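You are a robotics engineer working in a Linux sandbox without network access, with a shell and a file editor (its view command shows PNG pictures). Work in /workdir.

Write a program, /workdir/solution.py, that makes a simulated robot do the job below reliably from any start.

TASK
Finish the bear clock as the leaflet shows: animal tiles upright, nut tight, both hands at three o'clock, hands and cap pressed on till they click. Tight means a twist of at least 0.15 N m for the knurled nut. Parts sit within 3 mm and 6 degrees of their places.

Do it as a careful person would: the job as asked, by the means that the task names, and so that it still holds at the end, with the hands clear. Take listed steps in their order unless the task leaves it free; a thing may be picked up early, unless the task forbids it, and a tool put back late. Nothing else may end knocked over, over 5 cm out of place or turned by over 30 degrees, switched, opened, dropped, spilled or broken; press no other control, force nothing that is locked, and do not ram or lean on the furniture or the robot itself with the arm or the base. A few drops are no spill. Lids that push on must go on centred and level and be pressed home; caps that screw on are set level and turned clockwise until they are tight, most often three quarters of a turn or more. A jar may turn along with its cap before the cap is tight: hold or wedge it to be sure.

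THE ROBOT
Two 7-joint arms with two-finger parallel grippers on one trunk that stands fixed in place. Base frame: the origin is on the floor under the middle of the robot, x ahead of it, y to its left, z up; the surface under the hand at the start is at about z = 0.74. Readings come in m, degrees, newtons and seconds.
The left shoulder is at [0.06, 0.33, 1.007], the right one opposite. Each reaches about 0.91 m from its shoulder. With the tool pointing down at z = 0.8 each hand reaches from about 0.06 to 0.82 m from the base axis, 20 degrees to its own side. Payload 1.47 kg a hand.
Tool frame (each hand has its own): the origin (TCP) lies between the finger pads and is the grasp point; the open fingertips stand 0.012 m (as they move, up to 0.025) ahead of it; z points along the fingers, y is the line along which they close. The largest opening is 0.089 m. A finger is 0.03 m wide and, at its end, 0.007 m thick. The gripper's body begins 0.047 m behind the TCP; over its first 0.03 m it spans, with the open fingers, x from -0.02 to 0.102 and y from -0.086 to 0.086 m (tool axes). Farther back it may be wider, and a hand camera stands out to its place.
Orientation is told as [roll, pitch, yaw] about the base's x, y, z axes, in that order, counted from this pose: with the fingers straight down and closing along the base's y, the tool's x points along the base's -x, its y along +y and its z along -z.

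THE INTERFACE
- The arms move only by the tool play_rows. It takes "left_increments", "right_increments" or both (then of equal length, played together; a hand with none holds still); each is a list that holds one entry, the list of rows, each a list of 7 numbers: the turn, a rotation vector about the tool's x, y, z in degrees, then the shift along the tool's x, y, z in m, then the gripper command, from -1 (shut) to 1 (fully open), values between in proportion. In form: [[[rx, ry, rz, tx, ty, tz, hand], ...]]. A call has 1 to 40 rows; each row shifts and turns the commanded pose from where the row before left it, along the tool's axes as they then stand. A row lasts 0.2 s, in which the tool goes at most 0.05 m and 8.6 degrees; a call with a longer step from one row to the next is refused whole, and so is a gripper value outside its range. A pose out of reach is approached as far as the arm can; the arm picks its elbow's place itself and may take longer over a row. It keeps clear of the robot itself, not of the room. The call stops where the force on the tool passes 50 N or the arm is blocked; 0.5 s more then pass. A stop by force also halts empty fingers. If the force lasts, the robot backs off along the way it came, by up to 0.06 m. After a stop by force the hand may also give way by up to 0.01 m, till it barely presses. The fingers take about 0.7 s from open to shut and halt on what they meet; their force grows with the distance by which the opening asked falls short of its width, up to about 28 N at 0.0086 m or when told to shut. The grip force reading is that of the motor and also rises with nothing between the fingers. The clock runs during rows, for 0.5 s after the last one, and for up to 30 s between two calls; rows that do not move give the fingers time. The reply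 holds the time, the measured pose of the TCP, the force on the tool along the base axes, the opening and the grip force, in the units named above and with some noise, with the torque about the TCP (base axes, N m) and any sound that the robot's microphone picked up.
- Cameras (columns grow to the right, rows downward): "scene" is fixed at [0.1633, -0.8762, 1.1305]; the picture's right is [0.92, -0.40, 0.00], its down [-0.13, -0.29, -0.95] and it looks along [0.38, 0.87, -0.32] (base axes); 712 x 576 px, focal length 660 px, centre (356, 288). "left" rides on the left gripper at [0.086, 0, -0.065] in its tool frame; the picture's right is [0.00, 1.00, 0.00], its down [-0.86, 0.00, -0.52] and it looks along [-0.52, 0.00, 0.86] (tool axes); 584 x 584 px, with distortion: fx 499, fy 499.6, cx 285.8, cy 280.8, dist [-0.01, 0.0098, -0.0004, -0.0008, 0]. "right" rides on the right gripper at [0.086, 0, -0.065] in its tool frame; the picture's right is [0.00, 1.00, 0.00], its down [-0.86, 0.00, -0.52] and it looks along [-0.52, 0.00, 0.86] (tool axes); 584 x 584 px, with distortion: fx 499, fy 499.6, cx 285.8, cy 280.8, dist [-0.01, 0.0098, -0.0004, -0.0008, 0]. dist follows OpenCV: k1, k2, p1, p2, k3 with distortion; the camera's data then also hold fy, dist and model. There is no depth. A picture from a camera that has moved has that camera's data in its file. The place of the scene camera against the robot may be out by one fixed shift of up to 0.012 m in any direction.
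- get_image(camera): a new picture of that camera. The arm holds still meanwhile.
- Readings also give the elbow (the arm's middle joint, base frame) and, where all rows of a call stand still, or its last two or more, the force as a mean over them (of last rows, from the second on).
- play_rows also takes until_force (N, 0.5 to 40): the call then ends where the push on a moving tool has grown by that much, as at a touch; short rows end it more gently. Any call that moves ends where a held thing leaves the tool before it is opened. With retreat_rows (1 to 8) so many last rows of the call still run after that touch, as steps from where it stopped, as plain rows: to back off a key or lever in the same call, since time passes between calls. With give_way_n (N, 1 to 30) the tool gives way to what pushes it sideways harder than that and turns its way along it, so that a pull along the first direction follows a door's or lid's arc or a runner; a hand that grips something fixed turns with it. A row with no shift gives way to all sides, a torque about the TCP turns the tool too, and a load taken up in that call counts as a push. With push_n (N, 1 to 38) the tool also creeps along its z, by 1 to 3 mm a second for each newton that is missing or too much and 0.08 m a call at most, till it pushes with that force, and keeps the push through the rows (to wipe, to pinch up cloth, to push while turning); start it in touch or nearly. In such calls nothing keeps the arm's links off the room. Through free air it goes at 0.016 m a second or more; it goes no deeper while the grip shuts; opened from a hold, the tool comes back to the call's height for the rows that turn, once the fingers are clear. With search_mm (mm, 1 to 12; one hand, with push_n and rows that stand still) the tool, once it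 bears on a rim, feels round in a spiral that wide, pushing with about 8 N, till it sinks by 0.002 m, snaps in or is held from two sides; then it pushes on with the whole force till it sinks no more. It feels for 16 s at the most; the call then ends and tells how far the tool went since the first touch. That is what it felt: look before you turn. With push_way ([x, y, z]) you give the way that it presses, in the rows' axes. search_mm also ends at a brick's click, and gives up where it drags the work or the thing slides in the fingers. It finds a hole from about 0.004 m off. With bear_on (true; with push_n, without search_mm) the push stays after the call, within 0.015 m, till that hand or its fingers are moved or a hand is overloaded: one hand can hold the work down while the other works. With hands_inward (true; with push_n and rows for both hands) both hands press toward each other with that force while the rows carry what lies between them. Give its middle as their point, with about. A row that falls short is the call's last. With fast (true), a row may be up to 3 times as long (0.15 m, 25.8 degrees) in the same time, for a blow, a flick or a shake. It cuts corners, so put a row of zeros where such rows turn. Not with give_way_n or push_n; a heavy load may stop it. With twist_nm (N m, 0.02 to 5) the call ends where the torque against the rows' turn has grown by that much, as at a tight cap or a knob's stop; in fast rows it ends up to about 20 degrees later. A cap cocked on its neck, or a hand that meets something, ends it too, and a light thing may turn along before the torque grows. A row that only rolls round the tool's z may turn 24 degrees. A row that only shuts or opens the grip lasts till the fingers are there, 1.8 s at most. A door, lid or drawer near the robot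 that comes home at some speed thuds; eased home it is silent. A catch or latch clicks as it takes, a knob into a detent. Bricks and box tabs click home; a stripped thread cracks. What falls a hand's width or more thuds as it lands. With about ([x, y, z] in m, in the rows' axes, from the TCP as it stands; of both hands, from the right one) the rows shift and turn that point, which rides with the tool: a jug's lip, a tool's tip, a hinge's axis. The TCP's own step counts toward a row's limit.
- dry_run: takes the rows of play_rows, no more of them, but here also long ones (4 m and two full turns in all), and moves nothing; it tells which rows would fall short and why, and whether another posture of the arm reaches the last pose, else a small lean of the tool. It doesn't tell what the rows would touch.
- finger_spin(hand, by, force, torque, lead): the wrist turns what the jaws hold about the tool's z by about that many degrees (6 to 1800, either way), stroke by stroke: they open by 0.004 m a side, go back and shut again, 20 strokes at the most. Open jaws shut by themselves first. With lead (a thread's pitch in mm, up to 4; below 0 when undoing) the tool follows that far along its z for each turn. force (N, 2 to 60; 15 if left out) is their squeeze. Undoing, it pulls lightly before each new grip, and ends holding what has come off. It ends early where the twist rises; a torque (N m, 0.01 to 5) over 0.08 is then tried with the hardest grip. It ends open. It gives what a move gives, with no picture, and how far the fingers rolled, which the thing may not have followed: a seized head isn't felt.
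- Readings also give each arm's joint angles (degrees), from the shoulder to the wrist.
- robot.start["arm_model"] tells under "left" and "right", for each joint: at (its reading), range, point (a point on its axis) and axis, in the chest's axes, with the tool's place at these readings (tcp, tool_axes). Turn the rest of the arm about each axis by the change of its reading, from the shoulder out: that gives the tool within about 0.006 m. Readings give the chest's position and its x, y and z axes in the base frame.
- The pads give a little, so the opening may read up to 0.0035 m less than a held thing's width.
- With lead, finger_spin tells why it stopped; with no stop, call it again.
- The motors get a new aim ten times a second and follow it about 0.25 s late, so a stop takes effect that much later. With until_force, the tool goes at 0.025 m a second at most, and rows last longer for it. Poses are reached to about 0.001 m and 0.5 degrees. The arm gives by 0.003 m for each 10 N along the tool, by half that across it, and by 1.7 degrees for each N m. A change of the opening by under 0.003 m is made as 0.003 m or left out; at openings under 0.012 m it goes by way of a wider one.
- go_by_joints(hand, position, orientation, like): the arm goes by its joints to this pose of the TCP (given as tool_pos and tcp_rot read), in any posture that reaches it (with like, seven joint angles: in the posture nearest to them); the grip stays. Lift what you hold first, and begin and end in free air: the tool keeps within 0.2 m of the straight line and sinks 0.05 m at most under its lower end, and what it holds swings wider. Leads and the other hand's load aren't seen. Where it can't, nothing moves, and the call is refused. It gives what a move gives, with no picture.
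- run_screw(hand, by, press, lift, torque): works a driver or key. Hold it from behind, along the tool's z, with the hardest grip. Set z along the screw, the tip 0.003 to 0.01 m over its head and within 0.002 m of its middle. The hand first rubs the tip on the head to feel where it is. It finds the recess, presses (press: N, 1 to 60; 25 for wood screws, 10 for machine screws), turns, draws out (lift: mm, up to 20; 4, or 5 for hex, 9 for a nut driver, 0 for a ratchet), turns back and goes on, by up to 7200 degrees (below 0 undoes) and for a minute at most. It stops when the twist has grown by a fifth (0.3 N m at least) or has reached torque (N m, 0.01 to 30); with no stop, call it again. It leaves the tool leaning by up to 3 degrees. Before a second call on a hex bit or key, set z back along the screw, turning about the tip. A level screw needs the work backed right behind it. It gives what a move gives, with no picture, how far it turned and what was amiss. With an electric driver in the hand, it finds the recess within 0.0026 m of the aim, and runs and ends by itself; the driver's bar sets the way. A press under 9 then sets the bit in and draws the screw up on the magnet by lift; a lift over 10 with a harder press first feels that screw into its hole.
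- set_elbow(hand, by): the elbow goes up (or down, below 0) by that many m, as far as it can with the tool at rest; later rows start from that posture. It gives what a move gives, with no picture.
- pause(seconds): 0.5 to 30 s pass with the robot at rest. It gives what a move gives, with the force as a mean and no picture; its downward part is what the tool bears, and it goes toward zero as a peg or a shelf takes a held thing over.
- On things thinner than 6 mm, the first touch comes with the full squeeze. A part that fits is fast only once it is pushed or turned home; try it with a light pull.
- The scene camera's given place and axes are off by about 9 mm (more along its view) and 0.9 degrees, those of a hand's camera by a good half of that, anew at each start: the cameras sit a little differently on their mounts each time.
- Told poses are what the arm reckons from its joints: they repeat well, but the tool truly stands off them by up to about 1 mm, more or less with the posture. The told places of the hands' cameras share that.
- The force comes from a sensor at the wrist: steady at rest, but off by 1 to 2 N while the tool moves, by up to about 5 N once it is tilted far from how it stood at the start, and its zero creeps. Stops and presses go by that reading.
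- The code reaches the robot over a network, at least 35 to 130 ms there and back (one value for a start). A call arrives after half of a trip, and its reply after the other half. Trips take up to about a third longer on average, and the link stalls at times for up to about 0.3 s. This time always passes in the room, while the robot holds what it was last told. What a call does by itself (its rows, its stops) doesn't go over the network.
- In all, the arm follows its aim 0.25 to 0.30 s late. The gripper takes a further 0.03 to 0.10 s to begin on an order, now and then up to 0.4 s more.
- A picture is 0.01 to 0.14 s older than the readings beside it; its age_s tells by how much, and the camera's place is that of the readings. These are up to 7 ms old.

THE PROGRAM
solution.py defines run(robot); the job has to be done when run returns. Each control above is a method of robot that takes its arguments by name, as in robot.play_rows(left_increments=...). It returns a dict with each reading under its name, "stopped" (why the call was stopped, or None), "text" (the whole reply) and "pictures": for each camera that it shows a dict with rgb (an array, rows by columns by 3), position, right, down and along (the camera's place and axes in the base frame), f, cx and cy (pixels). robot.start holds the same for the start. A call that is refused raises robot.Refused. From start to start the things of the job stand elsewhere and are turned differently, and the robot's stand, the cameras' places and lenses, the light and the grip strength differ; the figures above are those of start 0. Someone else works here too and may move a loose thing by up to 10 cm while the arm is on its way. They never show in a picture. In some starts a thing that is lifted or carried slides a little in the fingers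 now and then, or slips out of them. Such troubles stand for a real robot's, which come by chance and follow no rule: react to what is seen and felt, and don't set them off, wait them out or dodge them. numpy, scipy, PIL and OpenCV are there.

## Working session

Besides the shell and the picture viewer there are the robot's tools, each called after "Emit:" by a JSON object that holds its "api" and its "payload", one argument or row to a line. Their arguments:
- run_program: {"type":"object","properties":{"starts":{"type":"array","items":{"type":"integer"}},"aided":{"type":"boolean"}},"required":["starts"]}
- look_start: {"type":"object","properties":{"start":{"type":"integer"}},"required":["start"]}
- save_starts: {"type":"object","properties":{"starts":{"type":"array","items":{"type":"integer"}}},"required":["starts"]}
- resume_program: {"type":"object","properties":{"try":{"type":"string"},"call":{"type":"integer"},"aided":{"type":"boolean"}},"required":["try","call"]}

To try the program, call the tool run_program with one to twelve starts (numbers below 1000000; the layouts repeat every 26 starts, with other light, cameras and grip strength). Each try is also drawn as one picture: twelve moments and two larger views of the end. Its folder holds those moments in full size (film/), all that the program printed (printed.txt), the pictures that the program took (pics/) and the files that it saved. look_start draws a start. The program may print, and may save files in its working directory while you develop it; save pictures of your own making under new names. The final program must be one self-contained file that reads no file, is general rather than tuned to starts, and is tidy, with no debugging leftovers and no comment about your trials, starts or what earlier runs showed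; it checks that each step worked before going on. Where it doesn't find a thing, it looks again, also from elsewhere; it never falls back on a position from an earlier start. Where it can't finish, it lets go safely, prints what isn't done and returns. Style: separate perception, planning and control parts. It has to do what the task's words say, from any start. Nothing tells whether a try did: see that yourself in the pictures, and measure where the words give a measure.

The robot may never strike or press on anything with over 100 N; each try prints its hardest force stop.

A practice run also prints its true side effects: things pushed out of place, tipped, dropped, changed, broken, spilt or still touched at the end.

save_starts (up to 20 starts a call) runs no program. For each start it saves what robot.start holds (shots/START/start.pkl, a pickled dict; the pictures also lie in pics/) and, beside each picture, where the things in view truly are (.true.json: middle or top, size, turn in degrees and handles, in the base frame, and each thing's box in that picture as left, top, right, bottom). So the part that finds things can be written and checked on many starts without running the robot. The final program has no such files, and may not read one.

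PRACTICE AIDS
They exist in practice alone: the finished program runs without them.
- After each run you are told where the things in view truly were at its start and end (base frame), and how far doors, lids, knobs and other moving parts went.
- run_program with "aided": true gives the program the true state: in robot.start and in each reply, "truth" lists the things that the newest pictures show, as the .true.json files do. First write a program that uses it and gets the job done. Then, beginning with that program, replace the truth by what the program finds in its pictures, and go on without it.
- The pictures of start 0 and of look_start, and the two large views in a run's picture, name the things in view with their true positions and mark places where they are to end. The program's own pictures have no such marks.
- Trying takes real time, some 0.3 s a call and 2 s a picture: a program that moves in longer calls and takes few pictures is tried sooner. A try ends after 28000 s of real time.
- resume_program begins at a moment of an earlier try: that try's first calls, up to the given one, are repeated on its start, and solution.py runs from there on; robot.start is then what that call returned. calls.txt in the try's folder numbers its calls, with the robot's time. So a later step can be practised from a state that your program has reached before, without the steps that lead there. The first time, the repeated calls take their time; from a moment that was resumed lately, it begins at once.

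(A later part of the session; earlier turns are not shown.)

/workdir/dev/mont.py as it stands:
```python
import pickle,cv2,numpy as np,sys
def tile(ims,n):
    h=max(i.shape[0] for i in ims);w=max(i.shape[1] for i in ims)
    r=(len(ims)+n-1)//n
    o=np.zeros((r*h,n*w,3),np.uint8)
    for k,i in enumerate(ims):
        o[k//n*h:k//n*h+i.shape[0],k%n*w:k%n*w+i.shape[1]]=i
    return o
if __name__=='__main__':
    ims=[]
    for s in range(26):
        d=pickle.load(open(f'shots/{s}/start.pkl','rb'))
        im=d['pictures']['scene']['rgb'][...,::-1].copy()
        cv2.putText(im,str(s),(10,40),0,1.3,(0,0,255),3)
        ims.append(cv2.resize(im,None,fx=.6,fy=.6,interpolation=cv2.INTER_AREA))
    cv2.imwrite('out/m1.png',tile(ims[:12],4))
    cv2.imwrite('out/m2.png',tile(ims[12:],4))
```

```bash
cd /workdir; cat dev/src/30_planning.py
```

```text
# ======================================================================================
# Planning
# ======================================================================================

# ---- The arm's reach and bulk ---------------------------------------------------------

class Kinematics:
    """One arm's chain. Postures are planned with the third joint at zero, which keeps the elbow up."""

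    def __init__(self, model, chest):
        self.zero = np.radians(model["at"])
        self.points = apply(chest, model["point"])
        self.axes = unit(np.array(model["axis"], float) @ chest[:3, :3].T)
        self.tool = chest @ frame(model["tcp"], Rotation.from_matrix(np.array(model["tool_axes"]).T).as_matrix())
        self.shoulder = self.points[1]

    def forward(self, postures):
        """Tool poses, joint places and joint axes for rows of joint angles."""
        angles = np.radians(postures) - self.zero
        moved = np.tile(np.eye(4), (len(angles), 1, 1))
        points, axes = [], []
        for point, axis, angle in zip(self.points, self.axes, angles.T):
            points.append(moved[:, :3, :3] @ point + moved[:, :3, 3])
            axes.append(moved[:, :3, :3] @ axis)
            moved[:, :3, :3] = moved[:, :3, :3] @ Rotation.from_rotvec(np.outer(angle, axis)).as_matrix()
            moved[:, :3, 3] = points[-1] - moved[:, :3, :3] @ point
        return moved @ self.tool, np.stack(points, 1), np.stack(axes, 1)

    def inverse(self, poses):
        """Joint angles for tool poses, and which of the poses they reach."""
        wrist = poses[:, :3, 3] - 0.25 * poses[:, :3, 2] - self.shoulder
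        postures = np.tile([0.0, 20, 0, 100, 0, 75, 0], (len(poses), 1))
        postures[:, 0] = np.degrees(np.arctan2(wrist[:, 1], wrist[:, 0])) * np.sign(self.axes[0, 2])
        tools, _, axes = self.forward(postures)
        rest = tools[:, :3, :3].transpose(0, 2, 1) @ poses[:, :3, :3]
        roll = np.degrees(np.arctan2(rest[:, 1, 0] - rest[:, 0, 1], rest[:, 0, 0] + rest[:, 1, 1]))
        postures[:, 6] = roll * np.sum(axes[:, 6] * tools[:, :3, 2], 1)
        free = [0, 1, 3, 4, 5, 6]
        for _ in range(20):
            tools, points, axes = self.forward(postures)
            twist = Rotation.from_matrix(poses[:, :3, :3] @ tools[:, :3, :3].transpose(0, 2, 1)).as_rotvec()
            error = np.concatenate([poses[:, :3, 3] - tools[:, :3, 3], 0.3 * twist], 1)
            slopes = np.concatenate([np.cross(axes, tools[:, None, :3, 3] - points), 0.3 * axes], 2)[:, free]
            step = np.linalg.solve(slopes @ slopes.transpose(0, 2, 1) + 1e-4 * np.eye(6), slopes @ error[..., None])[..., 0]
            postures[:, free] += np.degrees(step) / np.maximum(1, 2 * np.abs(step).max(1, keepdims=True))
            postures[:, 3] = np.maximum(postures[:, 3], 25)
        return wrap(postures), np.linalg.norm(error, axis=1) < 0.0005

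    def strain(self, poses):
        """Postures for tool poses, and a cost that grows toward a straight elbow or wrist and the roll's ends."""
        postures, reached = self.inverse(poses)
        elbow, swivel, wrist, roll = postures[:, 3], np.abs(postures[:, 4]), postures[:, 5], np.abs(postures[:, 6])
        excess = np.stack([(55 - elbow) / 23, (elbow - 150) / 20, (swivel - 60) / 50, (30 - wrist) / 18,
                           (wrist - 140) / 20, (roll - 110) / 45], 1).clip(0)
        return postures, np.where(reached & (excess.max(1) < 1), (excess ** 2).sum(1), np.inf)

    def clearance(self, postures, opening, obstacles, load=()):
        """The least gap between the obstacles and the arm, its gripper and what that holds."""
        tools, joints, _ = self.forward(postures)
        forearm = joints[:, 3:4] + (joints[:, 5:6] - joints[:, 3:4]) * np.linspace(0, 1, 5)[:, None]
        return np.minimum(gripper_clearance(tools, opening, obstacles, load), distance_to(obstacles, forearm).min(1) - 0.075)


def gripper_clearance(tools, opening, obstacles, load=()):
    balls = np.array([*gripper_balls(opening), *((*point, 0) for point in load)])
    centres = np.einsum("nij,kj->nki", tools[:, :3, :3], balls[:, :3]) + tools[:, None, :3, 3]
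    return (distance_to(obstacles, centres) - balls[:, 3]).min(1)


def load_points(kind, held):
    """Points, in the tool's frame, that stand for a held part."""
    points = [np.stack(np.meshgrid(*(np.linspace(a, b, 2 + int((b - a) / 0.015)) for a, b in zip(box.low, box.high))), -1)
              for box in part_boxes(kind, np.eye(4), 0)]
    return apply(held, np.concatenate([block.reshape(-1, 3) for block in points]))


def gripper_balls(opening):
    """Balls (x, y, z, radius) that enclose the gripper: tightly at the fingertips, amply farther back."""
    tip, inner = fingertip_reach(opening), opening / 2
    finger = [(x, inner + y, tip - back, 0) for x in np.linspace(-PAD_HALF_WIDTH, PAD_HALF_WIDTH, 5)
              for y, back in ((0, 0), (0.007, 0), (0.007, 0.008))]
    finger += [(x, inner + 0.005, tip - back, 0.009) for x in (-0.008, 0.008) for back in (0.016, 0.028)]
    finger += [(x, inner + 0.012, -0.023, 0.014) for x in (-0.007, 0.007)]
    finger += [(0, inner + 0.024, -0.050, 0.028), (0, 0.030, -0.080, 0.034)]
    body = [(0, 0, -0.115, 0.052), (0, 0, -0.165, 0.055), (0, 0, -0.225, 0.060),
            (0.092, 0, -0.081, 0.031), (0.060, 0, -0.110, 0.025), (-0.045, 0, -0.088, 0.027), (-0.045, 0, -0.112, 0.027)]
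    return [*finger, *((x, -y, z, radius) for x, y, z, radius in finger), *body]


def rest_pose(side):
    """Where an arm waits; side is 1 for the left one and -1 for the right."""
    return tool_pose((0.32, 0.34 * side, TABLE_Z + 0.29), 0, 0)


def rest_space(side):
    return Box(rest_pose(side) @ frame(rotation=turn("x", 180)), (-0.4, -0.09, -0.04), (0.13, 0.09, 0.5), 0.05)


def tool_pose(position, heading, tilt):
    """Fingers down with the camera toward `heading`; a positive tilt leans the fingers toward the camera."""
    return frame(position, turn("z", heading) @ turn("y", -tilt) @ np.diag([1.0, -1.0, -1.0]))


def untilted(tool):
    return tool_pose(tool[:3, 3], np.degrees(np.arctan2(tool[0, 1], -tool[1, 1])), 0)


# ---- Routes ---------------------------------------------------------------------------

def plan_route(chain, start, goal, opening, obstacles, load=()):
    """Postures that lead from the tool pose start to goal, as low as the obstacles allow, or None."""
    ends, reached = chain.inverse(np.array([start, goal]))
    if not reached[1]:
        return None
    margin = min(0.018, chain.clearance(ends, opening, obstacles, load).min() - 0.002)
    levels = TABLE_Z + np.array([0.0, 0.10, 0.13, 0.17, 0.22, 0.32])
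    for tilt, pull, level in product((1.0, 0.4), (0.0, 0.10, 0.20), levels):
        rise, fall = (shifted(between(untilted(end), end, tilt), z=max(0, level - end[2, 3])) for end in (start, goal))
        detour = [shifted(rise, -pull), shifted(fall, -pull)] if pull else []
        for corners in ([rise, *detour], [*detour, fall], [rise, *detour, fall]):
            postures, reached = chain.inverse(np.array([*corners, goal]))
            path = [ends[0]]
            for posture in postures:
                if np.abs(posture - path[-1]).max() > 0.01:
                    path.append(posture)
            steps = [np.linspace(a, b, 2 + int(np.abs(b - a).max() / 1.5)) for a, b in zip(path, path[1:])]
            if reached.all() and chain.clearance(np.concatenate([ends, *steps]), opening, obstacles, load).min() >= margin:
                return path[1:]
    return None


def plan_carry(chain, start, goal, opening, obstacles, load):
    """Tool poses, one per row, that carry a load slowly and low along a straight line, or None."""
    ends, _ = chain.inverse(np.array([start, goal]))
    count = 2 + int(max(gap_between(start, goal) / 0.02, np.abs(ends[1] - ends[0]).max() / 6))
    poses = chain.forward(np.linspace(*ends, count))[0]
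    poses[:, :2, 3] = np.linspace(start[:2, 3], goal[:2, 3], count)
    levels = min(start[2, 3], goal[2, 3]) + np.arange(0, 0.15, 0.004)
    gaps = []
    for level in levels:
        poses[:, 2, 3] = level
        gaps.append(gripper_clearance(poses, opening, obstacles, load))
    tight = np.array(gaps) < np.minimum(0.012, gaps[-1] - 0.002)
    lowest = np.where(tight, levels[:, None] + 0.004, levels[0]).max(0)
    apart = np.abs(np.arange(count)[:, None] - np.arange(count))
    poses[:, 2, 3] = (lowest - 0.012 * np.maximum(apart - 1, 0)).max(1)
    postures, strain = chain.strain(poses)
    if not np.isfinite(strain).all() or chain.clearance(postures, opening, obstacles, load).min() < 0.004:
        return None
    first, last = (shifted(end, z=max(0, pose[2, 3] - end[2, 3])) for end, pose in ((start, poses[0]), (goal, poses[-1])))
    corners = [start, first, first, *poses[1:-1], last, last, goal, goal]
    return [pose for a, b in zip(corners, corners[1:]) for pose in paced(a, b, 0.025, 8.4)]


def plan_viewpoint(chain, obstacles, target, distance, heading, tilt):
    """A tool pose near the wished heading and tilt whose camera looks at the target, or None.

    The heading counts from the direction in which the arm reaches out.
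    """
    outward = np.degrees(np.arctan2(*(np.asarray(target) - chain.shoulder)[1::-1]))
    poses, costs = [], []
    for more_heading in range(-60, 61, 15):
        for more_tilt in range(-30, 21, 10):
            pose = tool_pose((0, 0, 0), outward + heading + more_heading, tilt + more_tilt)
            poses.append(shifted(pose, *(target - apply(pose, CAMERA_PLACE + distance * CAMERA_VIEW))))
            costs.append((more_heading / 30) ** 2 + (more_tilt / 15) ** 2)
    postures, strain = chain.strain(np.array(poses))
    costs = np.where(chain.clearance(postures, FULL_OPENING, obstacles) > 0.025, costs + 2 * strain, np.inf)
    return poses[int(costs.argmin())] if np.isfinite(costs.min()) else None


# ---- Grasps ---------------------------------------------------------------------------

HOVER = 0.045                                    # height over a grasp from which the camera checks it
JAW_PLAY = 0.011                                 # how much wider than a part the fingers open
GRIP_HEIGHT = {"tile": 0.0058, "rosette": 0.0025, "nut": 0.003, "hand": 0.0038, "cap": 0.003}    # fingertips over the foot
ANY_TILT = (0, 10, 20, 27, 33, 38, 42, 46, 52, -10, -20)

# The arm takes the part with the tool at `grasp` in the part's frame, and carries it to the pose `target`.
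Transfer = namedtuple("Transfer", "arm part grasp target cost")


def grasp_pose(kind, heading, tilt, tip_height, along_pad):
    """The tool with the lowest corners of its pads tip_height over the origin's level, which lies under along_pad."""
    pose = tool_pose((0, 0, 0), heading, tilt)
    tip = fingertip_reach(kind.width)
    middle = apply(pose, (along_pad, 0, tip))
    lowest = apply(pose, (-PAD_HALF_WIDTH * np.sign(tilt), 0, tip))
    return shifted(pose, -middle[0], -middle[1], tip_height - lowest[2])


def grasp_choices(kind, tilts, tip_height, skews=(0,)):
    """Grasps on an upright part, and a cost for each. With no skew the pads lie flat on it."""
    grasps, costs = [], []
    for heading, skew, tilt in product(np.arange(kind.flats[0], 360, kind.flats[1]), skews, tilts):
        grasps.append(grasp_pose(kind, heading + skew, tilt, tip_height, -0.9 * PAD_HALF_WIDTH * np.tanh(tilt / 20)))
        blade_hidden = (1 - np.cos(np.radians(heading))) / 4 + abs(np.sin(np.radians(heading))) if kind.blade else 0
        costs.append((tilt / (35 if tilt > 0 else 15)) ** 2 + abs(skew) / 10 + blade_hidden)
    return np.array(grasps), np.array(costs)


def centred_between_pads(kind, held, opening):
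    """A part's pose in the tool once the closing pads have centred it and, if they got that far, squared it."""
    if kind.shape in ("tile", "rosette", "hand") and opening < kind.width + 0.0015:
        across = np.degrees(np.arctan2(held[1, 1], held[1, 0]))
        held = held @ flat_pose(0, 0, 0, wrap(across - kind.flats[0], kind.flats[1]))
    return shifted(held, y=-held[1, 3])


def jaw_opening(kind, grasp):
    """How wide the fingers open for a grasp."""
    across = np.abs(grasp[:2, 1]).sum() if kind.shape == "tile" else 1.0
    return kind.width * (0.3 + 0.7 * across) + JAW_PLAY


def rate_poses(chain, poses, opening, obstacles):
    """The cost of lowering the tool to each pose, with the roll it takes; infinite where that cannot be done."""
    _, first, repeats = np.unique(np.round(poses.reshape(len(poses), -1), 5) + 0.0, axis=0,
                                  return_index=True, return_inverse=True)
    poses = poses[first]
    postures, costs = chain.strain(poses)
    fit = np.flatnonzero(np.isfinite(costs))
    if len(fit):
        above, strain = chain.strain(np.array([shifted(pose, z=HOVER + 0.015) for pose in poses[fit]]))
        gaps = [chain.clearance(postures[fit] + share * (above - postures[fit]), opening, obstacles)
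                for share in (0, 0.15, 0.5, 1)]
        cramped = np.clip(1 - gaps[1] / 0.009, 0, 1)
        costs[fit] += np.where(np.min(gaps, 0) > 0.0004, 0.3 * strain + 3 * cramped ** 2, np.inf)
    return costs[repeats.ravel()], postures[repeats.ravel(), 6]


def plan_transfer(arms, scene, part, targets, grasps, awkward):
    """The cheapest way for one arm to carry a part to one of the target poses by one of the grasps, or None."""
    kind, best = part.kind, None
    opening = max(jaw_opening(kind, grasp) for grasp in grasps)
    for arm in arms:
        obstacles = [*scene.obstacles(apart_from=part), arm.keep_out]
        pick, pick_roll = rate_poses(arm.chain, part.pose @ grasps, opening, obstacles)
        for tool in scene.tried:
            pick += [2 * (gap_between(tool, pose) < 0.01 and angle_between(tool, pose) < 25) for pose in part.pose @ grasps]
        usable = np.flatnonzero(np.isfinite(pick))
        if not len(usable):
            continue
        places = (np.array(targets)[:, None] @ grasps[usable]).reshape(-1, 4, 4)
        place, place_roll = (values.reshape(len(targets), -1)
                             for values in rate_poses(arm.chain, places, opening, obstacles))
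        costs = (pick + awkward)[usable] + place + np.abs(place_roll - pick_roll[usable]) / 600
        target, grasp = np.unravel_index(costs.argmin(), costs.shape)
        cost = costs.min() + 3 * gap_between(part.pose, targets[target])
        if np.isfinite(cost) and (best is None or cost < best.cost):
            best = Transfer(arm, part, grasps[usable[grasp]], targets[target], cost)
    return best


def plan_seating(arms, scene, part, step):
    """A transfer straight to the part's seat. What is screwed or pressed on needs an upright tool."""
    kind = step.kind
    targets = [scene.clock @ step.seat @ flat_pose(0, 0, 0, yaw) for yaw in np.arange(0, 360, kind.symmetry or 15)]
    tilts = ANY_TILT if kind.shape in ("tile", "rosette") else (0,)
    return plan_transfer(arms, scene, part, targets, *grasp_choices(kind, tilts, GRIP_HEIGHT[kind.shape]))


def free_spot(scene, kind, near, apart_from=None):
    """The place on the bare table, near a wished one, that has room for a part and the fingers round it."""
    x, y = scene.middle
    spots = at_height(grid(np.arange(x - ROOM_BEHIND + 0.07, x + 0.1, 0.01), np.arange(y - 0.35, y + 0.35, 0.01)), TABLE_Z)
    spots = spots.reshape(-1, 3)
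    room = distance_to(scene.obstacles(apart_from)[1:], spots + (0, 0, MM))
    wanted = max(0.055, kind.blade + 0.015)
    return spots[np.argmin(np.linalg.norm(spots[:, :2] - near, axis=1) + 20 * np.maximum(wanted - room, 0))]


def plan_staging(arms, scene, part, step):
    """A transfer to a place on the table from which the part can be seated, or None."""
    kind, best = part.kind, None
    spot = free_spot(scene, kind, (scene.clock[0, 3] - 0.22, 0), part)
    others = replace(scene, loose=[other for other in scene.loose if other is not part])
    tip_height = min(GRIP_HEIGHT[kind.shape], 0.0038) if lies_on_table(part.pose) else GRIP_HEIGHT[kind.shape] + 0.001
    square, skewed = (grasp_choices(kind, ANY_TILT, tip_height, skews) for skews in ((0,), range(-36, 37, 6)))
    for yaw in np.arange(0, kind.symmetry or 1, 45):
        staged = part._replace(pose=flat_pose(*spot, yaw))
        second = plan_seating(arms, others, staged, step)
        targets = [staged.pose @ flat_pose(0, 0, 0, more) for more in np.arange(0, 360, kind.symmetry or 15)]
        first = second and (plan_transfer(arms, scene, part, targets, *square)
                            or plan_transfer(arms, scene, part, targets, *skewed))
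        if first and (best is None or first.cost + second.cost < best.cost):
            best = first._replace(cost=first.cost + second.cost)
    return best


def plan_righting(arms, scene, part):
    """A transfer that tips a fallen part far enough to topple from its face onto its side, or from there onto its foot."""
    kind, spot = part.kind, middle_of(part)[:2]
    under = frame((*spot, max(apply(part.pose, cloud_of(kind))[:, 2].min(), scene.surface_at(spot))))
    if lean_of(part.pose) < 135:
        headings, along_pad = [np.degrees(np.arctan2(part.pose[1, 2], part.pose[0, 2]))], -0.009
        tilts = ((0, 56), (-10, 48), (10, 61), (20, 61))
    else:
        headings, along_pad = yaw_of(part.pose) + np.arange(kind.flats[0], 360, kind.flats[1]), 0.0
        tilts = ((-17, 61),)
    for first, last in tilts:
        plans = []
        for arm, heading in product(arms, headings):
            places = [free_spot(scene, kind, (ahead, 0.7 * arm.rest[1, 3]), part) for ahead in (0.52, 0.62, 0.72)]
            grasp = inverse(part.pose) @ under @ grasp_pose(kind, heading, first, 0.0015, along_pad)
            targets = [frame(place) @ grasp_pose(kind, outward, last, 0.0015, along_pad) @ inverse(grasp)
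                       for place, outward in product(places, range(-90, 91, 15))]
            targets = [max(target, resting(kind, target, TABLE_Z), key=lambda pose: pose[2, 3]) for target in targets]
            plans.append(plan_transfer([arm], scene, part, targets, grasp[None], 0))
        if any(plans):
            return min(filter(None, plans), key=lambda plan: plan.cost)
    return None


def plan_step(arms, scene, step):
    """The next transfer for a step, and whether it ends in the seat; (None, False) if there is none."""
    def cheapest(planner):
        plans = [planner(arms, scene, part, step) for part in scene.loose if part.kind is step.kind]
        return min(filter(None, plans), key=lambda plan: plan.cost, default=None)

    for part in scene.loose:
        if part.kind is step.kind and has_fallen_over(part.pose):
            return plan_righting(arms, scene, part), False
    direct = cheapest(plan_seating)
    if direct and scene.is_threaded(step.kind, direct.part.pose):
        return direct, True
    if direct and lean_of(direct.part.pose) > 4:
        direct = None
    if direct and direct.cost < 3.5:
        return direct, True
    staging = cheapest(plan_staging)
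    if direct and (staging is None or direct.cost < staging.cost + 1):
        return direct, True
    return staging, False
```

```bash
cd /workdir; cat dev/src/40_control.py dev/src/50_task.py; cat dev/hook.py
```

```text
# ======================================================================================
# Control: one arm
# ======================================================================================

FINGERS_DOWN = np.diag([-1.0, 1.0, -1.0])        # the tool's axes when roll, pitch and yaw read zero
MOST_ROWS = 40
ARM_GIVE = 0.0007                                # m that the aim runs ahead of the tool for each newton of push


class Link:
    """The robot and its latest readings."""

    def __init__(self, robot):
        self.robot = robot
        self.readings = robot.start
        self.clicked = False                     # whether a click has been heard since this was last cleared

    def call(self, control, **arguments):
        try:
            self.readings = getattr(self.robot, control)(**arguments)
        except self.robot.Refused as refusal:
            raise Trouble(f"{control} was refused: {refusal}") from refusal
        self.clicked |= any(sound in str(self.readings.get("heard")) for sound in ("snap", "click"))
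        return self.readings

    def picture(self, camera):
        return self.robot.get_image(camera=camera)["pictures"][camera]


class Arm:
    """One arm with its gripper and camera. `aim` is the pose that its rows have commanded so far."""

    def __init__(self, link, name):
        self.link, self.name = link, name
        start = link.robot.start
        side = 1 if name == "left" else -1
        self.chain = Kinematics(start["arm_model"][name], frame(start["chest position"], np.transpose(start["chest axes"])))
        self.rest, self.keep_out = rest_pose(side), rest_space(-side)
        self.mount = np.eye(4)
        self.aim = self.pose
        self.jaw = self.opening
        self.load = None                         # a sighting, in the tool's frame, of what the fingers hold

    def reading(self, name):
        return np.array(self.link.readings[f"{self.name}_{name}"], float)

    @property
    def pose(self):
        return frame(self.reading("tool_pos"), turn("xyz", self.reading("tcp_rot")) @ FINGERS_DOWN)

    @property
    def opening(self):
        return float(self.reading("width"))

    def look(self):
        return View(self.link.picture(self.name), self.mount, self.pose, self.opening)

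    def play(self, poses, **options):
        """Run through the poses, one per row. Tells why the rows ended early, or None."""
        grip = float(np.clip(2 * self.jaw / FULL_OPENING - 1, -1, 1))
        for first in range(0, len(poses), MOST_ROWS):
            path = [self.aim, *poses[first:first + MOST_ROWS]]
            steps = [inverse(a) @ b for a, b in zip(path, path[1:])]
            rows = [[*np.round(Rotation.from_matrix(step[:3, :3]).as_rotvec(degrees=True), 5).tolist(),
                     *np.round(step[:3, 3], 7).tolist(), grip] for step in steps]
            stopped = self.link.call("play_rows", **{f"{self.name}_increments": [rows]}, **options)["stopped"]
            self.aim = self.pose if stopped else path[-1]
            if stopped and "left the tool" in stopped and self.load:
                raise Trouble("it slipped out of the fingers")
            if stopped:
                return stopped
        return None

    def follow(self, poses):
        """Run through poses in free air."""
        goal = poses[-1]
        stopped = self.play(poses)
        if stopped and "left the tool" in stopped:                       # empty fingers have lifted off something
            stopped = self.play([*paced(self.aim, goal), goal])
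        if stopped:
            raise Trouble(f"the {self.name} arm stopped on its way: {stopped}")
        astray = np.linalg.norm(self.pose[:3, 3] - goal[:3, 3]) > 0.002 or angle_between(self.pose, goal) > 1.2
        self.aim = between(goal, self.pose, 1.0 if astray else 0.2)

    def glide(self, goal):
        """Move a short, straight way through free air, and come to rest."""
        self.follow([*paced(self.aim, goal), goal])

    def rise(self, height):
        self.glide(shifted(self.aim, z=height))

    def lower(self, goal, force, stride=0.002):
        """Go to the goal until something pushes back. Tells how far above the goal the tool has stayed."""
        if self.play(paced(self.aim, goal, stride, 2.0), until_force=force):
            self.aim = shifted(goal, z=self.pose[2, 3] - goal[2, 3])
        return self.pose[2, 3] - goal[2, 3]

    def push(self, force, **search):
        """Push straight down, and then take the push off again."""
        if not self.play([self.aim] * 5, push_n=force, push_way=(-self.aim[2, :3]).tolist(), **search):
            slack = shifted(self.aim, z=self.pose[2, 3] - self.aim[2, 3])
            self.aim = shifted(slack, z=-ARM_GIVE * force)
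            self.play([slack])

    def spin(self, degrees, twist, pitch):
        """Screw on what the fingers hold; they end open. Tells whether it has taken the twist."""
        reply = self.link.call("finger_spin", hand=self.name, by=degrees, force=15, torque=twist, lead=pitch)
        self.aim, self.jaw = self.pose, self.opening
        return "torque" in str(reply["stopped"])

    def set_jaw(self, opening):
        if abs(opening - self.jaw) > MM:
            self.jaw = opening
            self.play([self.aim])

    def swing(self, posture):
        """Go by the joints to a posture."""
        pose = self.chain.forward(np.array([posture]))[0][0]
        angles = Rotation.from_matrix(pose[:3, :3] @ FINGERS_DOWN).as_euler("xyz", degrees=True)
        stopped = self.link.call("go_by_joints", hand=self.name, position=pose[:3, 3].tolist(),
                                 orientation=angles.tolist(), like=np.asarray(posture).tolist())["stopped"]
        self.aim = self.pose if stopped else pose
        if stopped:
            raise Trouble(f"the {self.name} arm stopped on its way: {stopped}")

    def go_to_rest(self):
        """From any posture: bring the elbow upright, away from the walls, and then draw the hand back."""
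        roll = np.clip(self.reading("joint angles")[6], -150, 150)
        for posture in self.chain.inverse(np.array([self.pose, self.rest]))[0]:
            self.swing([*posture[:6], roll])


# ======================================================================================
# Control: the job
# ======================================================================================

TIGHT_TWIST = 0.25                               # N m; the task asks for 0.15
THREAD_PITCH = 1.25                              # mm
ATTEMPTS = 10                                    # grasps for one step
PRESS_FORCES = (18, 26, 32, 38)

# How far above its seat a part may come to rest before it is screwed or pressed home.
SLACK = {"tile": 0.0025, "rosette": 0.003, "nut": 0.008, "hand": 0.004, "cap": 0.003}


class Job:
    def __init__(self, robot):
        self.link = Link(robot)
        self.arms = [Arm(self.link, name) for name in ("left", "right")]
        self.scene = Scene(flat_pose(0.64, 0, TABLE_Z + CLOCK_HEIGHT, 0))
        self.at_work = None                      # the arm that is away from its place of rest
        self.last_seen = {}

    # ---- Getting about ----------------------------------------------------------------

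    def travel(self, arm, goal, load=()):
        if self.at_work not in (None, arm):
            self.travel(self.at_work, self.at_work.rest)
        self.at_work = arm
        obstacles = [*self.scene.obstacles(), arm.keep_out]
        route = plan_route(arm.chain, arm.aim, goal, max(arm.opening, arm.jaw), obstacles, load)
        if route is None:
            raise Trouble(f"there is no clear way for the {arm.name} arm")
        for posture in route:
            arm.swing(posture)

    def view_of(self, arm, target, distance, heading=0, tilt=28):
        """A picture of the target, or None where the arm can find no place to look from."""
        pose = plan_viewpoint(arm.chain, [*self.scene.obstacles(), arm.keep_out], target, distance, heading, tilt)
        if pose is None:
            return None
        arm.set_jaw(FULL_OPENING)
        self.travel(arm, pose)
        return arm.look()

    # ---- Finding things ---------------------------------------------------------------

    def calibrate_camera(self, arm):
        """Find the clock and how this arm's camera sits, from views all round. Returns these views."""
        views, shots = [], []
        for distance, heading, tilt in ((0.42, 0, 28), (0.30, 115, 5), (0.28, 0, 10), (0.30, -115, 5),
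                                        (0.36, -50, 20), (0.36, 50, 20), (0.45, 0, 10)):
            view = self.view_of(arm, self.scene.clock[:3, 3], distance, heading, tilt)
            rough = spot_clock(view) if view else None
            clock = None if rough is None else fit_clock(view, rough, [], rough=True)
            if clock is None:
                continue
            views.append(view)
            shots.append((view.told, inverse(view.pose) @ clock))
            self.scene.clock = flat_pose(*clock[:2, 3], TABLE_Z + CLOCK_HEIGHT, yaw_of(clock))
            if len(shots) >= 4:
                mount, clock, error = calibrate(shots)
                if error < 0.0012:
                    arm.mount, self.scene.clock, self.scene.middle = mount, clock, clock[:2, 3]
                    for view in views:
                        view.pose = view.told @ mount
                    return views
                del shots[0]
        raise Trouble(f"the {arm.name} camera did not find the clock")

    def survey(self, arm):
        """Views over the arm's side of the table."""
        side = np.sign(arm.rest[1, 3])
        spots = self.scene.middle + [(-0.17, 0.16 * side), (0.14, 0.32 * side), (-0.10, 0.38 * side)]
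        views = [self.view_of(arm, at_height(spot, TABLE_Z), 0.36) for spot in spots]
        return [view for view in views if view]

    def prepare(self):
        of_clock, of_table = [], []
        for arm in self.arms:
            arm.go_to_rest()
        for arm in self.arms[::-1]:
            of_clock += self.calibrate_camera(arm)
            of_table += self.survey(arm)
        self.scene.leaflet = find_leaflet(of_clock + of_table, self.scene.clock)
        for view in of_table:
            self.scene.note_parts(view)

    def review_clock(self):
        """Look at the whole clock, which may have been moved."""
        for distance, heading in ((0.30, 0), (0.42, 0), (0.36, 60), (0.36, -60)):
            view = self.view_of(self.at_work, self.scene.clock[:3, 3], distance, heading, 15)
            if view and (self.scene.note_clock(view) is not None or self.scene.note_clock(view, spot_clock(view)) is not None):
                return view
        raise Trouble("the clock cannot be found")

    def search(self, kind):
        """Look for a missing part: first where one was last, then on the clock and over the whole table."""
        scene = self.scene
        last = self.last_seen.get(kind, scene.middle - (0.2, 0))
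        near = [(spot, 0.24, heading) for spot in (last, scene.clock[:2, 3]) for heading in (0, 80, -80)]
        sweep = scene.middle + list(product((-0.27, -0.05, 0.2), (-0.42, -0.21, 0, 0.21, 0.45)))
        far = [(spot, 0.34, 0) for spot in sorted(sweep, key=lambda spot: np.linalg.norm(spot - last))]
        for spot, distance, heading in [*near[:3], *far[:4], *near[3:], *far[4:]]:
            if scene.lacking(kind) <= 0:
                return
            arm = self.at_work if abs(spot[1]) < 0.15 else self.arms[int(spot[1] < 0)]
            view = self.view_of(arm, at_height(spot, scene.surface_at(spot)), distance, heading, 15)
            if view:
                scene.note_parts(view)
                self.inspect(arm, scene.suspect(view, kind, spot))

    def inspect(self, arm, suspect):
        """Tell how a suspected part lies, from close views on three sides."""
        if suspect:
            views = [self.view_of(arm, middle_of(suspect), 0.2, heading, 15) for heading in (-70, 0, 70)]
            self.scene.note_stray([view for view in views if view], suspect)

    # ---- Handling a part --------------------------------------------------------------

    def pick(self, plan):
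        """Close the fingers on a loose part, after a last look at it from above."""
        arm, kind, scene = plan.arm, plan.part.kind, self.scene
        self.last_seen[kind] = plan.part.pose[:2, 3]
        opening = jaw_opening(kind, plan.grasp)
        arm.set_jaw(opening)
        self.travel(arm, shifted(plan.part.pose @ plan.grasp, z=HOVER))
        pose = scene.claim(arm.look(), plan.part)
        grasp = pose @ plan.grasp
        scene.tried.append(grasp)
        arm.glide(shifted(grasp, z=0.018))
        if arm.lower(grasp, 5, stride=0.005) > 0.002:
            raise Trouble("the fingers met something on their way down")
        arm.set_jaw(0)
        if not kind.width - 0.0035 < arm.opening < opening - JAW_PLAY + 0.002:
            raise Trouble(f"the fingers closed to {arm.opening / MM:.0f} mm")
        scene.tried.pop()
        arm.load = Sighting(kind, centred_between_pads(kind, inverse(arm.pose) @ pose, arm.opening), 1.0)

    def carry(self, arm, goal):
        """Bring the held part to a pose."""
        kind, held, _ = arm.load
        goal, load = goal @ inverse(held), load_points(kind, held)
        way = plan_carry(arm.chain, arm.aim, goal, arm.opening, [*self.scene.obstacles(), arm.keep_out], load)
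        if way:
            arm.follow(way)
        else:
            arm.rise(0.06)
            self.travel(arm, goal, load)

    def check_load(self, arm):
        """A picture, from which the part's place in the fingers is brought up to date."""
        view = arm.look()
        part = fit_held(view, arm.load.kind, arm.load.pose)
        if part.quality < 0.4:
            raise Trouble("it is not seen in the fingers")
        arm.load = part
        return view

    def let_go(self, arm):
        arm.load = None
        arm.set_jaw(min(arm.opening + JAW_PLAY, FULL_OPENING))
        arm.rise(HOVER)

    def put_down(self, arm, target):
        """Lay the held part on the table."""
        kind = arm.load.kind
        self.last_seen[kind] = target[:2, 3]
        self.carry(arm, shifted(target, z=0.02))
        with suppress(Trouble):
            self.check_load(arm)
        arm.lower(shifted(target, z=-0.002) @ inverse(arm.load.pose), 3)
        self.let_go(arm)

    def free_hand(self):
        """After a trouble: lay down what is still held, and take the open fingers clear."""
        arm = self.at_work
        if arm.load and arm.opening > 0.005:
            part = arm.pose @ arm.load.pose
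            spot = free_spot(self.scene, arm.load.kind, (self.scene.clock[0, 3] - 0.2, part[1, 3]))
            target = frame(spot, part[:3, :3]) if has_fallen_over(part) else flat_pose(*spot, yaw_of(part))
            with suppress(Trouble):
                return self.put_down(arm, resting(arm.load.kind, target, TABLE_Z))
        if arm.load:
            self.last_seen[arm.load.kind] = arm.pose[:2, 3]
        self.let_go(arm)

    # ---- Putting a part in its place --------------------------------------------------

    def sink(self, arm, kind, goal):
        """Lower the held part, feeling for the way on where it bears on a step of the spindle. Tells whether it is down."""
        arm.lower(shifted(goal, z=-0.001), 4)
        _log("   SHORT", kind.name, round((arm.pose[2, 3] - goal[2, 3]) * 1e3, 1), "off", _d(goal, arm.pose))
        for _ in range(0 if kind.shape == "tile" else 3):
            if arm.pose[2, 3] - goal[2, 3] > SLACK[kind.shape]:
                arm.push(6, search_mm=2)
                _log("   FELT", kind.name, round((arm.pose[2, 3] - goal[2, 3]) * 1e3, 1), "off", _d(goal, arm.pose))
        return arm.pose[2, 3] - goal[2, 3] <= SLACK[kind.shape]

    def insert(self, arm, seat):
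        """Bring the held part into its seat, which is given in the clock's frame."""
        kind, grasped, _ = arm.load
        if self.scene.is_threaded(kind, arm.pose @ grasped):
            goal = self.scene.clock @ seat @ inverse(grasped)
            arm.glide(shifted(goal, z=arm.pose[2, 3] - goal[2, 3]))
            self.sink(arm, kind, goal)
            return
        entry = (0 if kind.shape == "tile" else SPINDLE_HEIGHT) - seat[2, 3]
        hover = entry + (0.014 if kind.shape == "tile" else 0.009)
        self.carry(arm, shifted(self.scene.clock @ seat, z=hover))
        for offset in ((0, 0), (0, 0), *circle(0.001, 6)):
            view = self.check_load(arm)
            held = arm.load.pose
            slide = inverse(grasped) @ held
            if np.linalg.norm(slide[:3, 3]) > 0.0025 or lean_of(slide) > 6 or kind.blade and abs(yaw_of(slide)) > 15:
                raise Trouble("it has slid in the fingers")
            if self.scene.note_clock(view, blockers=part_boxes(kind, view.tool @ held)) is None:
                raise Trouble("the clock is not where it was")
            goal = shifted(self.scene.clock @ seat @ inverse(held), *offset)
            arm.glide(shifted(goal, z=entry + 0.003))
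            if self.sink(arm, kind, goal):
                return
            arm.rise(goal[2, 3] + hover - arm.aim[2, 3])
        raise Trouble("it does not go into its place")

    def tighten(self, arm, lowest):
        """Screw the nut down. Each bout starts no lower than `lowest`, which keeps the fingertips off the rosette."""
        for _ in range(6):
            if arm.spin(1800, TIGHT_TWIST, THREAD_PITCH):
                return
            if arm.pose[2, 3] < lowest - MM:
                arm.rise(lowest - arm.pose[2, 3])
        raise Trouble("it does not get tight")

    def confirm(self, arm, kind, seat, degrees=5):
        """Make sure that a part sits in its seat, looking from elsewhere if the first picture leaves a doubt."""
        self.last_seen[kind] = (self.scene.clock @ seat)[:2, 3]
        if self.scene.is_seated(arm.look(), kind, seat, degrees):
            return
        for heading in (0, 70):
            view = self.view_of(arm, (self.scene.clock @ seat)[:3, 3], 0.2, heading, 15)
            if view and self.scene.is_seated(view, kind, seat, degrees):
                return
        raise Trouble("it does not sit in its place")

    def press_home(self, arm, kind, tool):
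        """Press a hand or the cap on with the fingertips. `tool` is the pose in which the fingers set it on."""
        top = shifted(tool, z=kind.height - GRIP_HEIGHT[kind.shape])
        if gap_between(arm.aim, top) > 0.005:
            self.travel(arm, shifted(top, z=0.03))
        arm.set_jaw(0.008 if kind.blade else 0.0)
        arm.glide(shifted(top, z=0.005))
        arm.lower(shifted(top, z=-0.004), 3)
        for force in PRESS_FORCES:
            arm.push(force)
            if self.link.clicked:
                break
        arm.glide(shifted(top, z=0.03))
        arm.set_jaw(kind.width + JAW_PLAY)
        if not self.link.clicked:
            raise Trouble("it does not click")

    def seat(self, arm, kind, target):
        """Put the held part in its place and make it fast."""
        seat = inverse(self.scene.clock) @ target
        self.insert(arm, seat)
        tool, home, arm.load = arm.pose, target @ inverse(arm.load.pose), None
        self.last_seen[kind] = target[:2, 3]
        if kind is NUT:
            self.tighten(arm, home[2, 3] + 0.003)
        if kind is CAP:
            arm.push(PRESS_FORCES[0])
        self.let_go(arm)
        if kind.shape in ("hand", "cap") and not self.link.clicked:
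            self.confirm(arm, kind, seat, degrees=2.5)                   # once it has clicked it cannot be turned
            self.press_home(arm, kind, tool)
        self.confirm(arm, kind, seat)

    # ---- The leaflet's steps ----------------------------------------------------------

    def carry_out(self, step):
        """Do one step; after a trouble, find the part again and go on from where it lies."""
        self.link.clicked = False
        for _ in range(ATTEMPTS):
            try:
                self.search(step.kind)
                plan, seats = plan_step(self.arms, self.scene, step)
                if plan is None:
                    return
                self.pick(plan)
                if seats:
                    self.seat(plan.arm, step.kind, plan.target)
                    self.scene.done.append(step)
                    return
                self.put_down(plan.arm, plan.target)
            except Trouble as trouble:
                print(f"{step.kind.name}: {trouble}")
                self.free_hand()
                self.review_clock()

    def run(self):
        self.prepare()
        for step in LEAFLET_STEPS:
            blocked = any(earlier.kind.shape != "tile" for earlier in self.left_undone(before=step))
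            if step.kind.shape == "tile" or not blocked:
                self.carry_out(step)
        self.review_clock()
        self.travel(self.at_work, self.at_work.rest)

    def left_undone(self, before=None):
        steps = takewhile(lambda step: step is not before, LEAFLET_STEPS)
        return [step for step in steps if not any(step is other for other in self.scene.done)]


def run(robot):
    job = Job(robot)
    try:
        job.run()
    except Trouble as trouble:
        print("Stopped:", trouble)
        if job.at_work:
            with suppress(Trouble):
                job.free_hand()
    undone = job.left_undone()
    print("Not done: " + ", ".join(step.kind.name for step in undone) if undone else "The clock is finished.")


# ---- dev hook ----
import pickle as _pk, time as _tm, traceback as _tb, builtins as _bi
_LOG = open("log.txt", "w", buffering=1)
_EV = []
_T = [0.0]
np.set_printoptions(precision=2, suppress=True, linewidth=250)
def _log(*a): _bi.print(f"{_T[0]:6.1f}", *a, file=_LOG)
def print(*a): _bi.print(f"{_T[0]:.0f}", " ".join(map(str, a))[:90]); _log("PRINT", *a)
def _d(a, b):
    e = inverse(a) @ b
    return np.r_[e[:3, 3] * 1e3, Rotation.from_matrix(e[:3, :3]).as_rotvec(degrees=True)]
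_call = Link.call
_N = [0]
def _c(self, control, **k):
    r = _call(self, control, **k); _T[0] = r["t"]; _N[0] += 1
    h = k.get("hand") or ("left" if "left_increments" in k else "right")
    n = len(k[h + "_increments"][0]) if control == "play_rows" else ""
    o = {a: b for a, b in k.items() if "increments" not in a and a not in ("hand", "position", "orientation", "like", "push_way")}
    x = {a: b for a, b in r.items() if not a.startswith(("left", "right", "chest", "stopped")) and a not in ("t", "text", "truth", "pictures")}
    _log(f"#{_N[0]}", h[0], control[:6], n, o or "", np.array(r[h + "_tool_pos"]) * 1e3, "F", r[h + "_force"], "Mz", r[h + "_moment"][2], "w", r[h + "_width"], "J", np.round(r[h + "_joint angles"]).astype(int), x or "", (r["stopped"] or "")[:300].replace("the force on the tool changed by as much as was asked; the commanded pose now lies on the row's line, as far al", "TOUCH")[:200])
    return r
Link.call = _c
_pic = Link.picture
def _p(self, camera):
    _N[0] += 1
    return _pic(self, camera)
Link.picture = _p
_look = Arm.look
def _l(self):
    pic = self.link.picture(self.name)
    v = View(pic, self.mount, self.pose, self.opening); v.n = len(_EV)
    pic = dict(pic); pic["rgb"] = cv2.imencode(".png", np.asarray(pic["rgb"]))[1]
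    _EV.append(dict(pic=pic, arm=self.name, mount=self.mount, tool=self.pose, opening=self.opening, call=_N[0], fits=[],
                    clock=_JOB[0].scene.clock, leaflet=_JOB[0].scene.leaflet, done=[(s.kind.name, s.seat) for s in _JOB[0].scene.done]))
    _log(f"#{_N[0]} picture {v.n}", self.name, "pose-aim", _d(self.aim, self.pose))
    return v
Arm.look = _l
def _wrap(name, show):
    f = globals()[name]
    def g(*a, **k):
        t = _tm.process_time(); r = f(*a, **k); show(r, _tm.process_time() - t, *a, **k); return r
    globals()[name] = g
def _rec(v, *x): _EV[v.n]["fits"].append(x)
def _sp(r, t, v, *a, **k):
    _log("   parts", f"{t:.1f}s", [f"{s.kind.name[:5]} {s.pose[0,3]*1e3:.1f} {s.pose[1,3]*1e3:.1f} {yaw_of(s.pose):.0f} q{s.quality:.2f}" for s in r])
    for s in r: _rec(v, "part", s.kind.name, s.pose, s.quality)
_wrap("find_parts", _sp)
def _sh(r, t, v, kind, held, *a, **k):
    _log("   held", kind.name, _d(held, r.pose), f"q{r.quality:.2f} {t:.1f}s"); _rec(v, "held", kind.name, v.tool @ r.pose, r.quality, held)
_wrap("fit_held", _sh)
def _sc(r, t, v, guess, *a, **k):
    _log("   clock", None if r is None else _d(guess, r)); _rec(v, "clock", None, r, 0, guess)
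_wrap("fit_clock", _sc)
_wrap("calibrate", lambda r, t, *a: _log("   calib", _d(np.eye(4), r[0]), r[1][:3, 3] * 1e3, round(yaw_of(r[1]), 2), "err", round(r[2] * 1e3, 2)))
_wrap("find_leaflet", lambda r, t, *a: _log("   leaflet", None if r is None else (r[:2, 3] * 1e3, round(yaw_of(r))), f"{t:.1f}s"))
_sus = Scene.suspect
def _su(self, v, kind, near):
    t = _tm.process_time(); r = _sus(self, v, kind, near)
    _log("   suspect", kind.name, r and (middle_of(r) * 1e3, round(lean_of(r.pose)), round(r.quality, 2)), f"{_tm.process_time() - t:.1f}s")
    if r: _rec(v, "part", kind.name, r.pose, r.quality)
    return r
Scene.suspect = _su
_ns = Scene.note_stray
def _n(self, views, s):
    _ns(self, views, s)
    r = self.loose[-1]
    if r.kind is s.kind:
        for v in views: _rec(v, "part", r.kind.name, r.pose, r.quality)
Scene.note_stray = _n
_wrap("plan_carry", lambda r, t, *a: r or _log("   BY JOINTS"))
def _ss(r, t, arms, scene, step):
    p = r[0]
    _log("PLAN", step.kind.name, r[1], p and (p.arm.name, p.part.pose[:2, 3] * 1e3, "tilt", round(np.degrees(np.arcsin(p.grasp[2, 0]))), "cost", round(p.cost, 2)), f"{t:.1f}s")
_wrap("plan_step", _ss)
_JOB = []
_init = Job.__init__
def _i(self, robot): _JOB.append(self); _init(self, robot)
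Job.__init__ = _i
_run = run
def run(robot):
    try:
        _run(robot)
    except Exception:
        _log(_tb.format_exc()); _bi.print(_tb.format_exc()[-150:])
    _pk.dump(dict(ev=_EV, mounts={a.name: a.mount for a in _JOB[0].arms}), open("ev.pkl", "wb"))
    _bi.print("sim time", _T[0], "calls", _N[0])
```

```bash
cd /workdir; cat dev/t28.py; cat dev/x3.py; cat dev/common.py | head -60; ls runs | tail -30
```

```text
from t27 import *
rng=np.random.default_rng(int(sys.argv[1])); from collections import Counter; cnt=Counter()
for n in range(int(sys.argv[2])):
    s=rng.integers(26); arms,sc=setup(s); k=rng.integers(17); st=S.LEAFLET_STEPS[k]
    for e in S.LEAFLET_STEPS[:k]:
        c=[p for p in sc.loose if p.kind is e.kind]
        if c: sc.loose=[p for p in sc.loose if p is not c[0]]
        sc.done.append(e)
    c=[p for p in sc.loose if p.kind is st.kind]
    if not c: continue
    part=c[0]; sc.loose=[p for p in sc.loose if p.kind is not st.kind]; mode=rng.choice(['move','slip'])
    for _ in range(200):
        goal=(sc.clock@st.seat)[:2,3]
        if mode=='slip': xy=part.pose[:2,3]+(goal-part.pose[:2,3])*rng.uniform(0,1)+rng.normal(0,.01,2); yaw=rng.uniform(0,360)
        else: a=rng.uniform(0,6.3); xy=part.pose[:2,3]+rng.uniform(.03,.1)*np.array([np.cos(a),np.sin(a)]); yaw=S.yaw_of(part.pose)
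        pose=S.flat_pose(*xy,float(sc.surface_at(xy)) if mode=='slip' else S.TABLE_Z,yaw)
        if S.distance_to(sc.obstacles()[1:],S.apply(pose,S.load_points(part.kind,np.eye(4)))+(0,0,.001)).min()>(0 if mode=='slip' else .003): break
    part=part._replace(pose=pose); sc.loose.append(part)
    t=time.time(); plan,final=S.plan_step(arms,sc,st)
    r='NOPLAN' if plan is None else routes(plan,sc,.055 if final and st.kind.shape!='tile' else .02) or 'ok'
    cnt[r,str(mode)]+=1
    if r not in('ok','joints '): print(s,mode,part.kind.name,xy,xy-sc.middle,'z %.2f'%pose[2,3],r,plan and (plan.arm.name,plan.target[:2,3],round(plan.cost,1)),'room %.3f'%S.distance_to(sc.obstacles(part)[1:],pose[None,:3,3]+(0,0,.012))[0],f'{time.time()-t:.1f}s',flush=True)
print(cnt)
LEAFLET_STEPS = LEAFLET_STEPS[-3:]
import sys,glob,json,pickle,time,os
sys.path.insert(0,'/workdir/dev')
import numpy as np,cv2
from mont import tile
np.set_printoptions(precision=2,suppress=True,linewidth=200)
def source(upto='99'):
    return ''.join(open(f).read() for f in sorted(glob.glob('/workdir/dev/src/*.py')) if os.path.basename(f)[:2]<=upto)
def load(upto='99'):
    import types
    m=types.ModuleType('sol'); sys.modules['sol']=m; open('/tmp/sol_dev.py','w').write(source(upto)); exec(compile(source(upto),'/tmp/sol_dev.py','exec'),m.__dict__); return m
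def tool_of(S,read,h):
    return S.frame(read[h+'_tool_pos'],S.Rotation.from_euler('xyz',read[h+'_tcp_rot'],degrees=True).as_matrix()@np.diag([-1.,1,-1]))
def draw(S,im,view,kind,pose,col=(0,255,0),sc=1):
    c=S.joined(*S.part_contours(kind,S.apply(S.inverse(pose),view.eye)))
    for u in view.project(S.apply(pose,c.points)):
        cv2.circle(im,tuple(np.round(((u+.5)*sc-.5)*16).astype(int)),8,col,-1,cv2.LINE_AA,4)
def kinds(S): return {k.name:k for k in S.TILES+S.FITTINGS}
def events(run):
    if not os.path.isdir(run): run=sorted(glob.glob(f'/workdir/runs/{int(run):03d}_*'))[0]
    return pickle.load(open(run+'/ev.pkl','rb'))
def view_of(S,D,i):
    e=D['ev'][i]; p=dict(e['pic']); p['rgb']=cv2.imdecode(p['rgb'],1)
    return S.View(p,D['mounts'][e['arm']],e['tool'],e['opening'])
def bgr(v,sc=1,gamma=1):
    im=(255*(v.rgb[...,::-1]/255)**gamma).astype(np.uint8).copy()
    return im if sc==1 else cv2.resize(im,None,fx=sc,fy=sc,interpolation=cv2.INTER_CUBIC)
def dots(im,px,col,sc=1):
    for u in px: cv2.circle(im,tuple(np.round(((u+.5)*sc-.5)*16).astype(int)),8,col,-1,cv2.LINE_AA,4)
def delta(S,a,b):
    e=S.inverse(a)@b
    return np.r_[e[:3,3]*1e3,S.Rotation.from_matrix(e[:3,:3]).as_rotvec(degrees=True)]
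def crop(im,c,r):
    x,y=np.round(c).astype(int); return cv2.copyMakeBorder(im,r,r,r,r,0)[max(y,0):max(y,0)+2*r,max(x,0):max(x,0)+2*r]
019_start41
019_start42
019_start43
019_start44
019_start45
019_start46
019_start47
019_start48
019_start49
019_start50
020_start14
020_start3
021_start14
021_start3
022_start52
022_start53
022_start54
022_start55
022_start56
022_start57
022_start58
022_start59
022_start60
022_start61
022_start62
022_start63
023_start42
023_start46
023_start48
023_start63
```

```bash
cd /workdir; grep -n "PLAN\|push_n\|clock \[" runs/023_start63/log.txt | tail -42 | cut -c1-210; (OMP_NUM_THREADS=1 timeout 500 python dev/t28.py 5 250 2>&1 | cut -c1-200 | tail -30)
```

```text
7:  10.9    clock [ -5.44   2.68 -15.49   0.15  -0.13   1.32]
10:  14.4    clock [  2.33  -2.92 -13.87  -0.18   0.27  -0.79]
13:  17.9    clock [ -9.42  -1.12 -14.57   0.11  -0.13   0.26]
16:  21.3    clock [ -5.76   7.54 -14.18  -0.39  -0.25  -1.28]
27:  34.6    clock [-1.35  0.87 -2.44 -0.51 -0.47  1.96]
30:  38.1    clock [-1.55 -2.54 -4.49  0.45 -0.33 -1.44]
33:  41.6    clock [-3.12  0.59 -4.47 -0.47 -0.44 -1.96]
36:  45.1    clock [ 0.94  2.41 -4.63 -0.18  0.42  2.04]
51:  52.7 PLAN short hand True ('right', array([ 546.04, -378.27]), 'tilt', 0, 'cost', np.float64(2.34)) 0.0s
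63:  74.8    clock [ 0.35 -1.59 -0.11 -0.11 -0.06 -0.22]
67:  82.1 #45 r play_r 5 {'push_n': 6, 'search_mm': 2} [584.3  58.  821.7] F [-0.6, 0.1, 0.9] Mz 0.0 w 0.0148 J [ 20  48  24  75 -20  62 -20] {'the right tool went since the first touch': [0.0, -0.0001, -0.009]
72:  84.5    clock [ 0.16 -0.21 -0.36 -0.11 -0.02 -0.  ]
77:  90.3 #52 r play_r 5 {'push_n': 18} [585.2  57.8 827.2] F [-8.8, -7.5, 19.2] Mz 0.02 w 0.0088 J [ 20  47  24  75 -19  62 -20]  
79:  93.5 #54 r play_r 5 {'push_n': 26} [585.   58.7 826.4] F [-10.1, -7.6, 24.6] Mz 0.02 w 0.0052 J [ 20  47  24  75 -20  62 -20] {'heard': 'snap'} 
85:  97.9    clock [-2.87 -2.79 -0.04 -0.11 -0.04  0.73]
87:  97.9 PLAN long hand True ('right', array([ 673.83, -300.56]), 'tilt', 0, 'cost', np.float64(1.53)) 0.0s
98: 112.7    clock [-0.24  0.17 -0.35 -0.15 -0.07  0.01]
105: 119.3    clock [ 0.35 -0.17 -0.22 -0.16 -0.06  0.01]
110: 125.8 #76 r play_r 5 {'push_n': 18} [581.7  56.6 837.3] F [-4.4, -1.4, 16.2] Mz -0.02 w 0.0076 J [32 43  6 76 -4 61 60] {'heard': 'snap'} 
115: 128.9    clock [-0.23  0.01 -0.32 -0.18 -0.06 -0.02]
117: 128.9 PLAN cap True ('left', array([639.34, 442.73]), 'tilt', 0, 'cost', np.float64(1.19)) 0.1s
129: 146.3    clock [-0.16  1.71  0.07 -0.06 -0.06  0.2 ]
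133: 151.1 #92 l play_r 5 {'push_n': 18} [580.1  54.7 840.8] F [-9.0, 5.0, 17.6] Mz 0.01 w 0.014 J [16 31 14 97 -9 53 94] {'heard': 'snap'} 
138: 154.3    clock [ 0.15 -0.    0.05 -0.04 -0.03 -0.02]
143: 158.6    clock [-0.23  0.32 -0.47 -0.02 -0.04  0.02]
17 move green flower tile [0.38 0.24] [-0.24  0.29] z 0.74 NOAPPROACH joints  ('right', array([0.71, 0.  ]), np.float64(1.5)) room 0.240 1.6s
24 move green flower tile [ 0.34 -0.25] [-0.24 -0.15] z 0.74 NOAPPROACH joints  ('left', array([ 0.49, -0.15]), np.float64(1.1)) room 0.149 1.6s
12 move rosette [0.94 0.38] [0.31 0.31] z 0.74 NOPLAN None room 0.077 0.5s
0 slip long hand [ 0.64 -0.14] [ 0.   -0.15] z 0.74 NOPLAN None room 0.011 6.0s
0 move rosette [0.35 0.25] [-0.28  0.24] z 0.74 NOAPPROACH joints  ('right', array([0.63, 0.01]), np.float64(1.6)) room 0.098 1.6s
Counter({('ok', 'slip'): 125, ('ok', 'move'): 114, ('NOAPPROACH joints ', 'move'): 3, ('joints ', 'move'): 3, ('NOPLAN', 'move'): 1, ('NOPLAN', 'slip'): 1})
```

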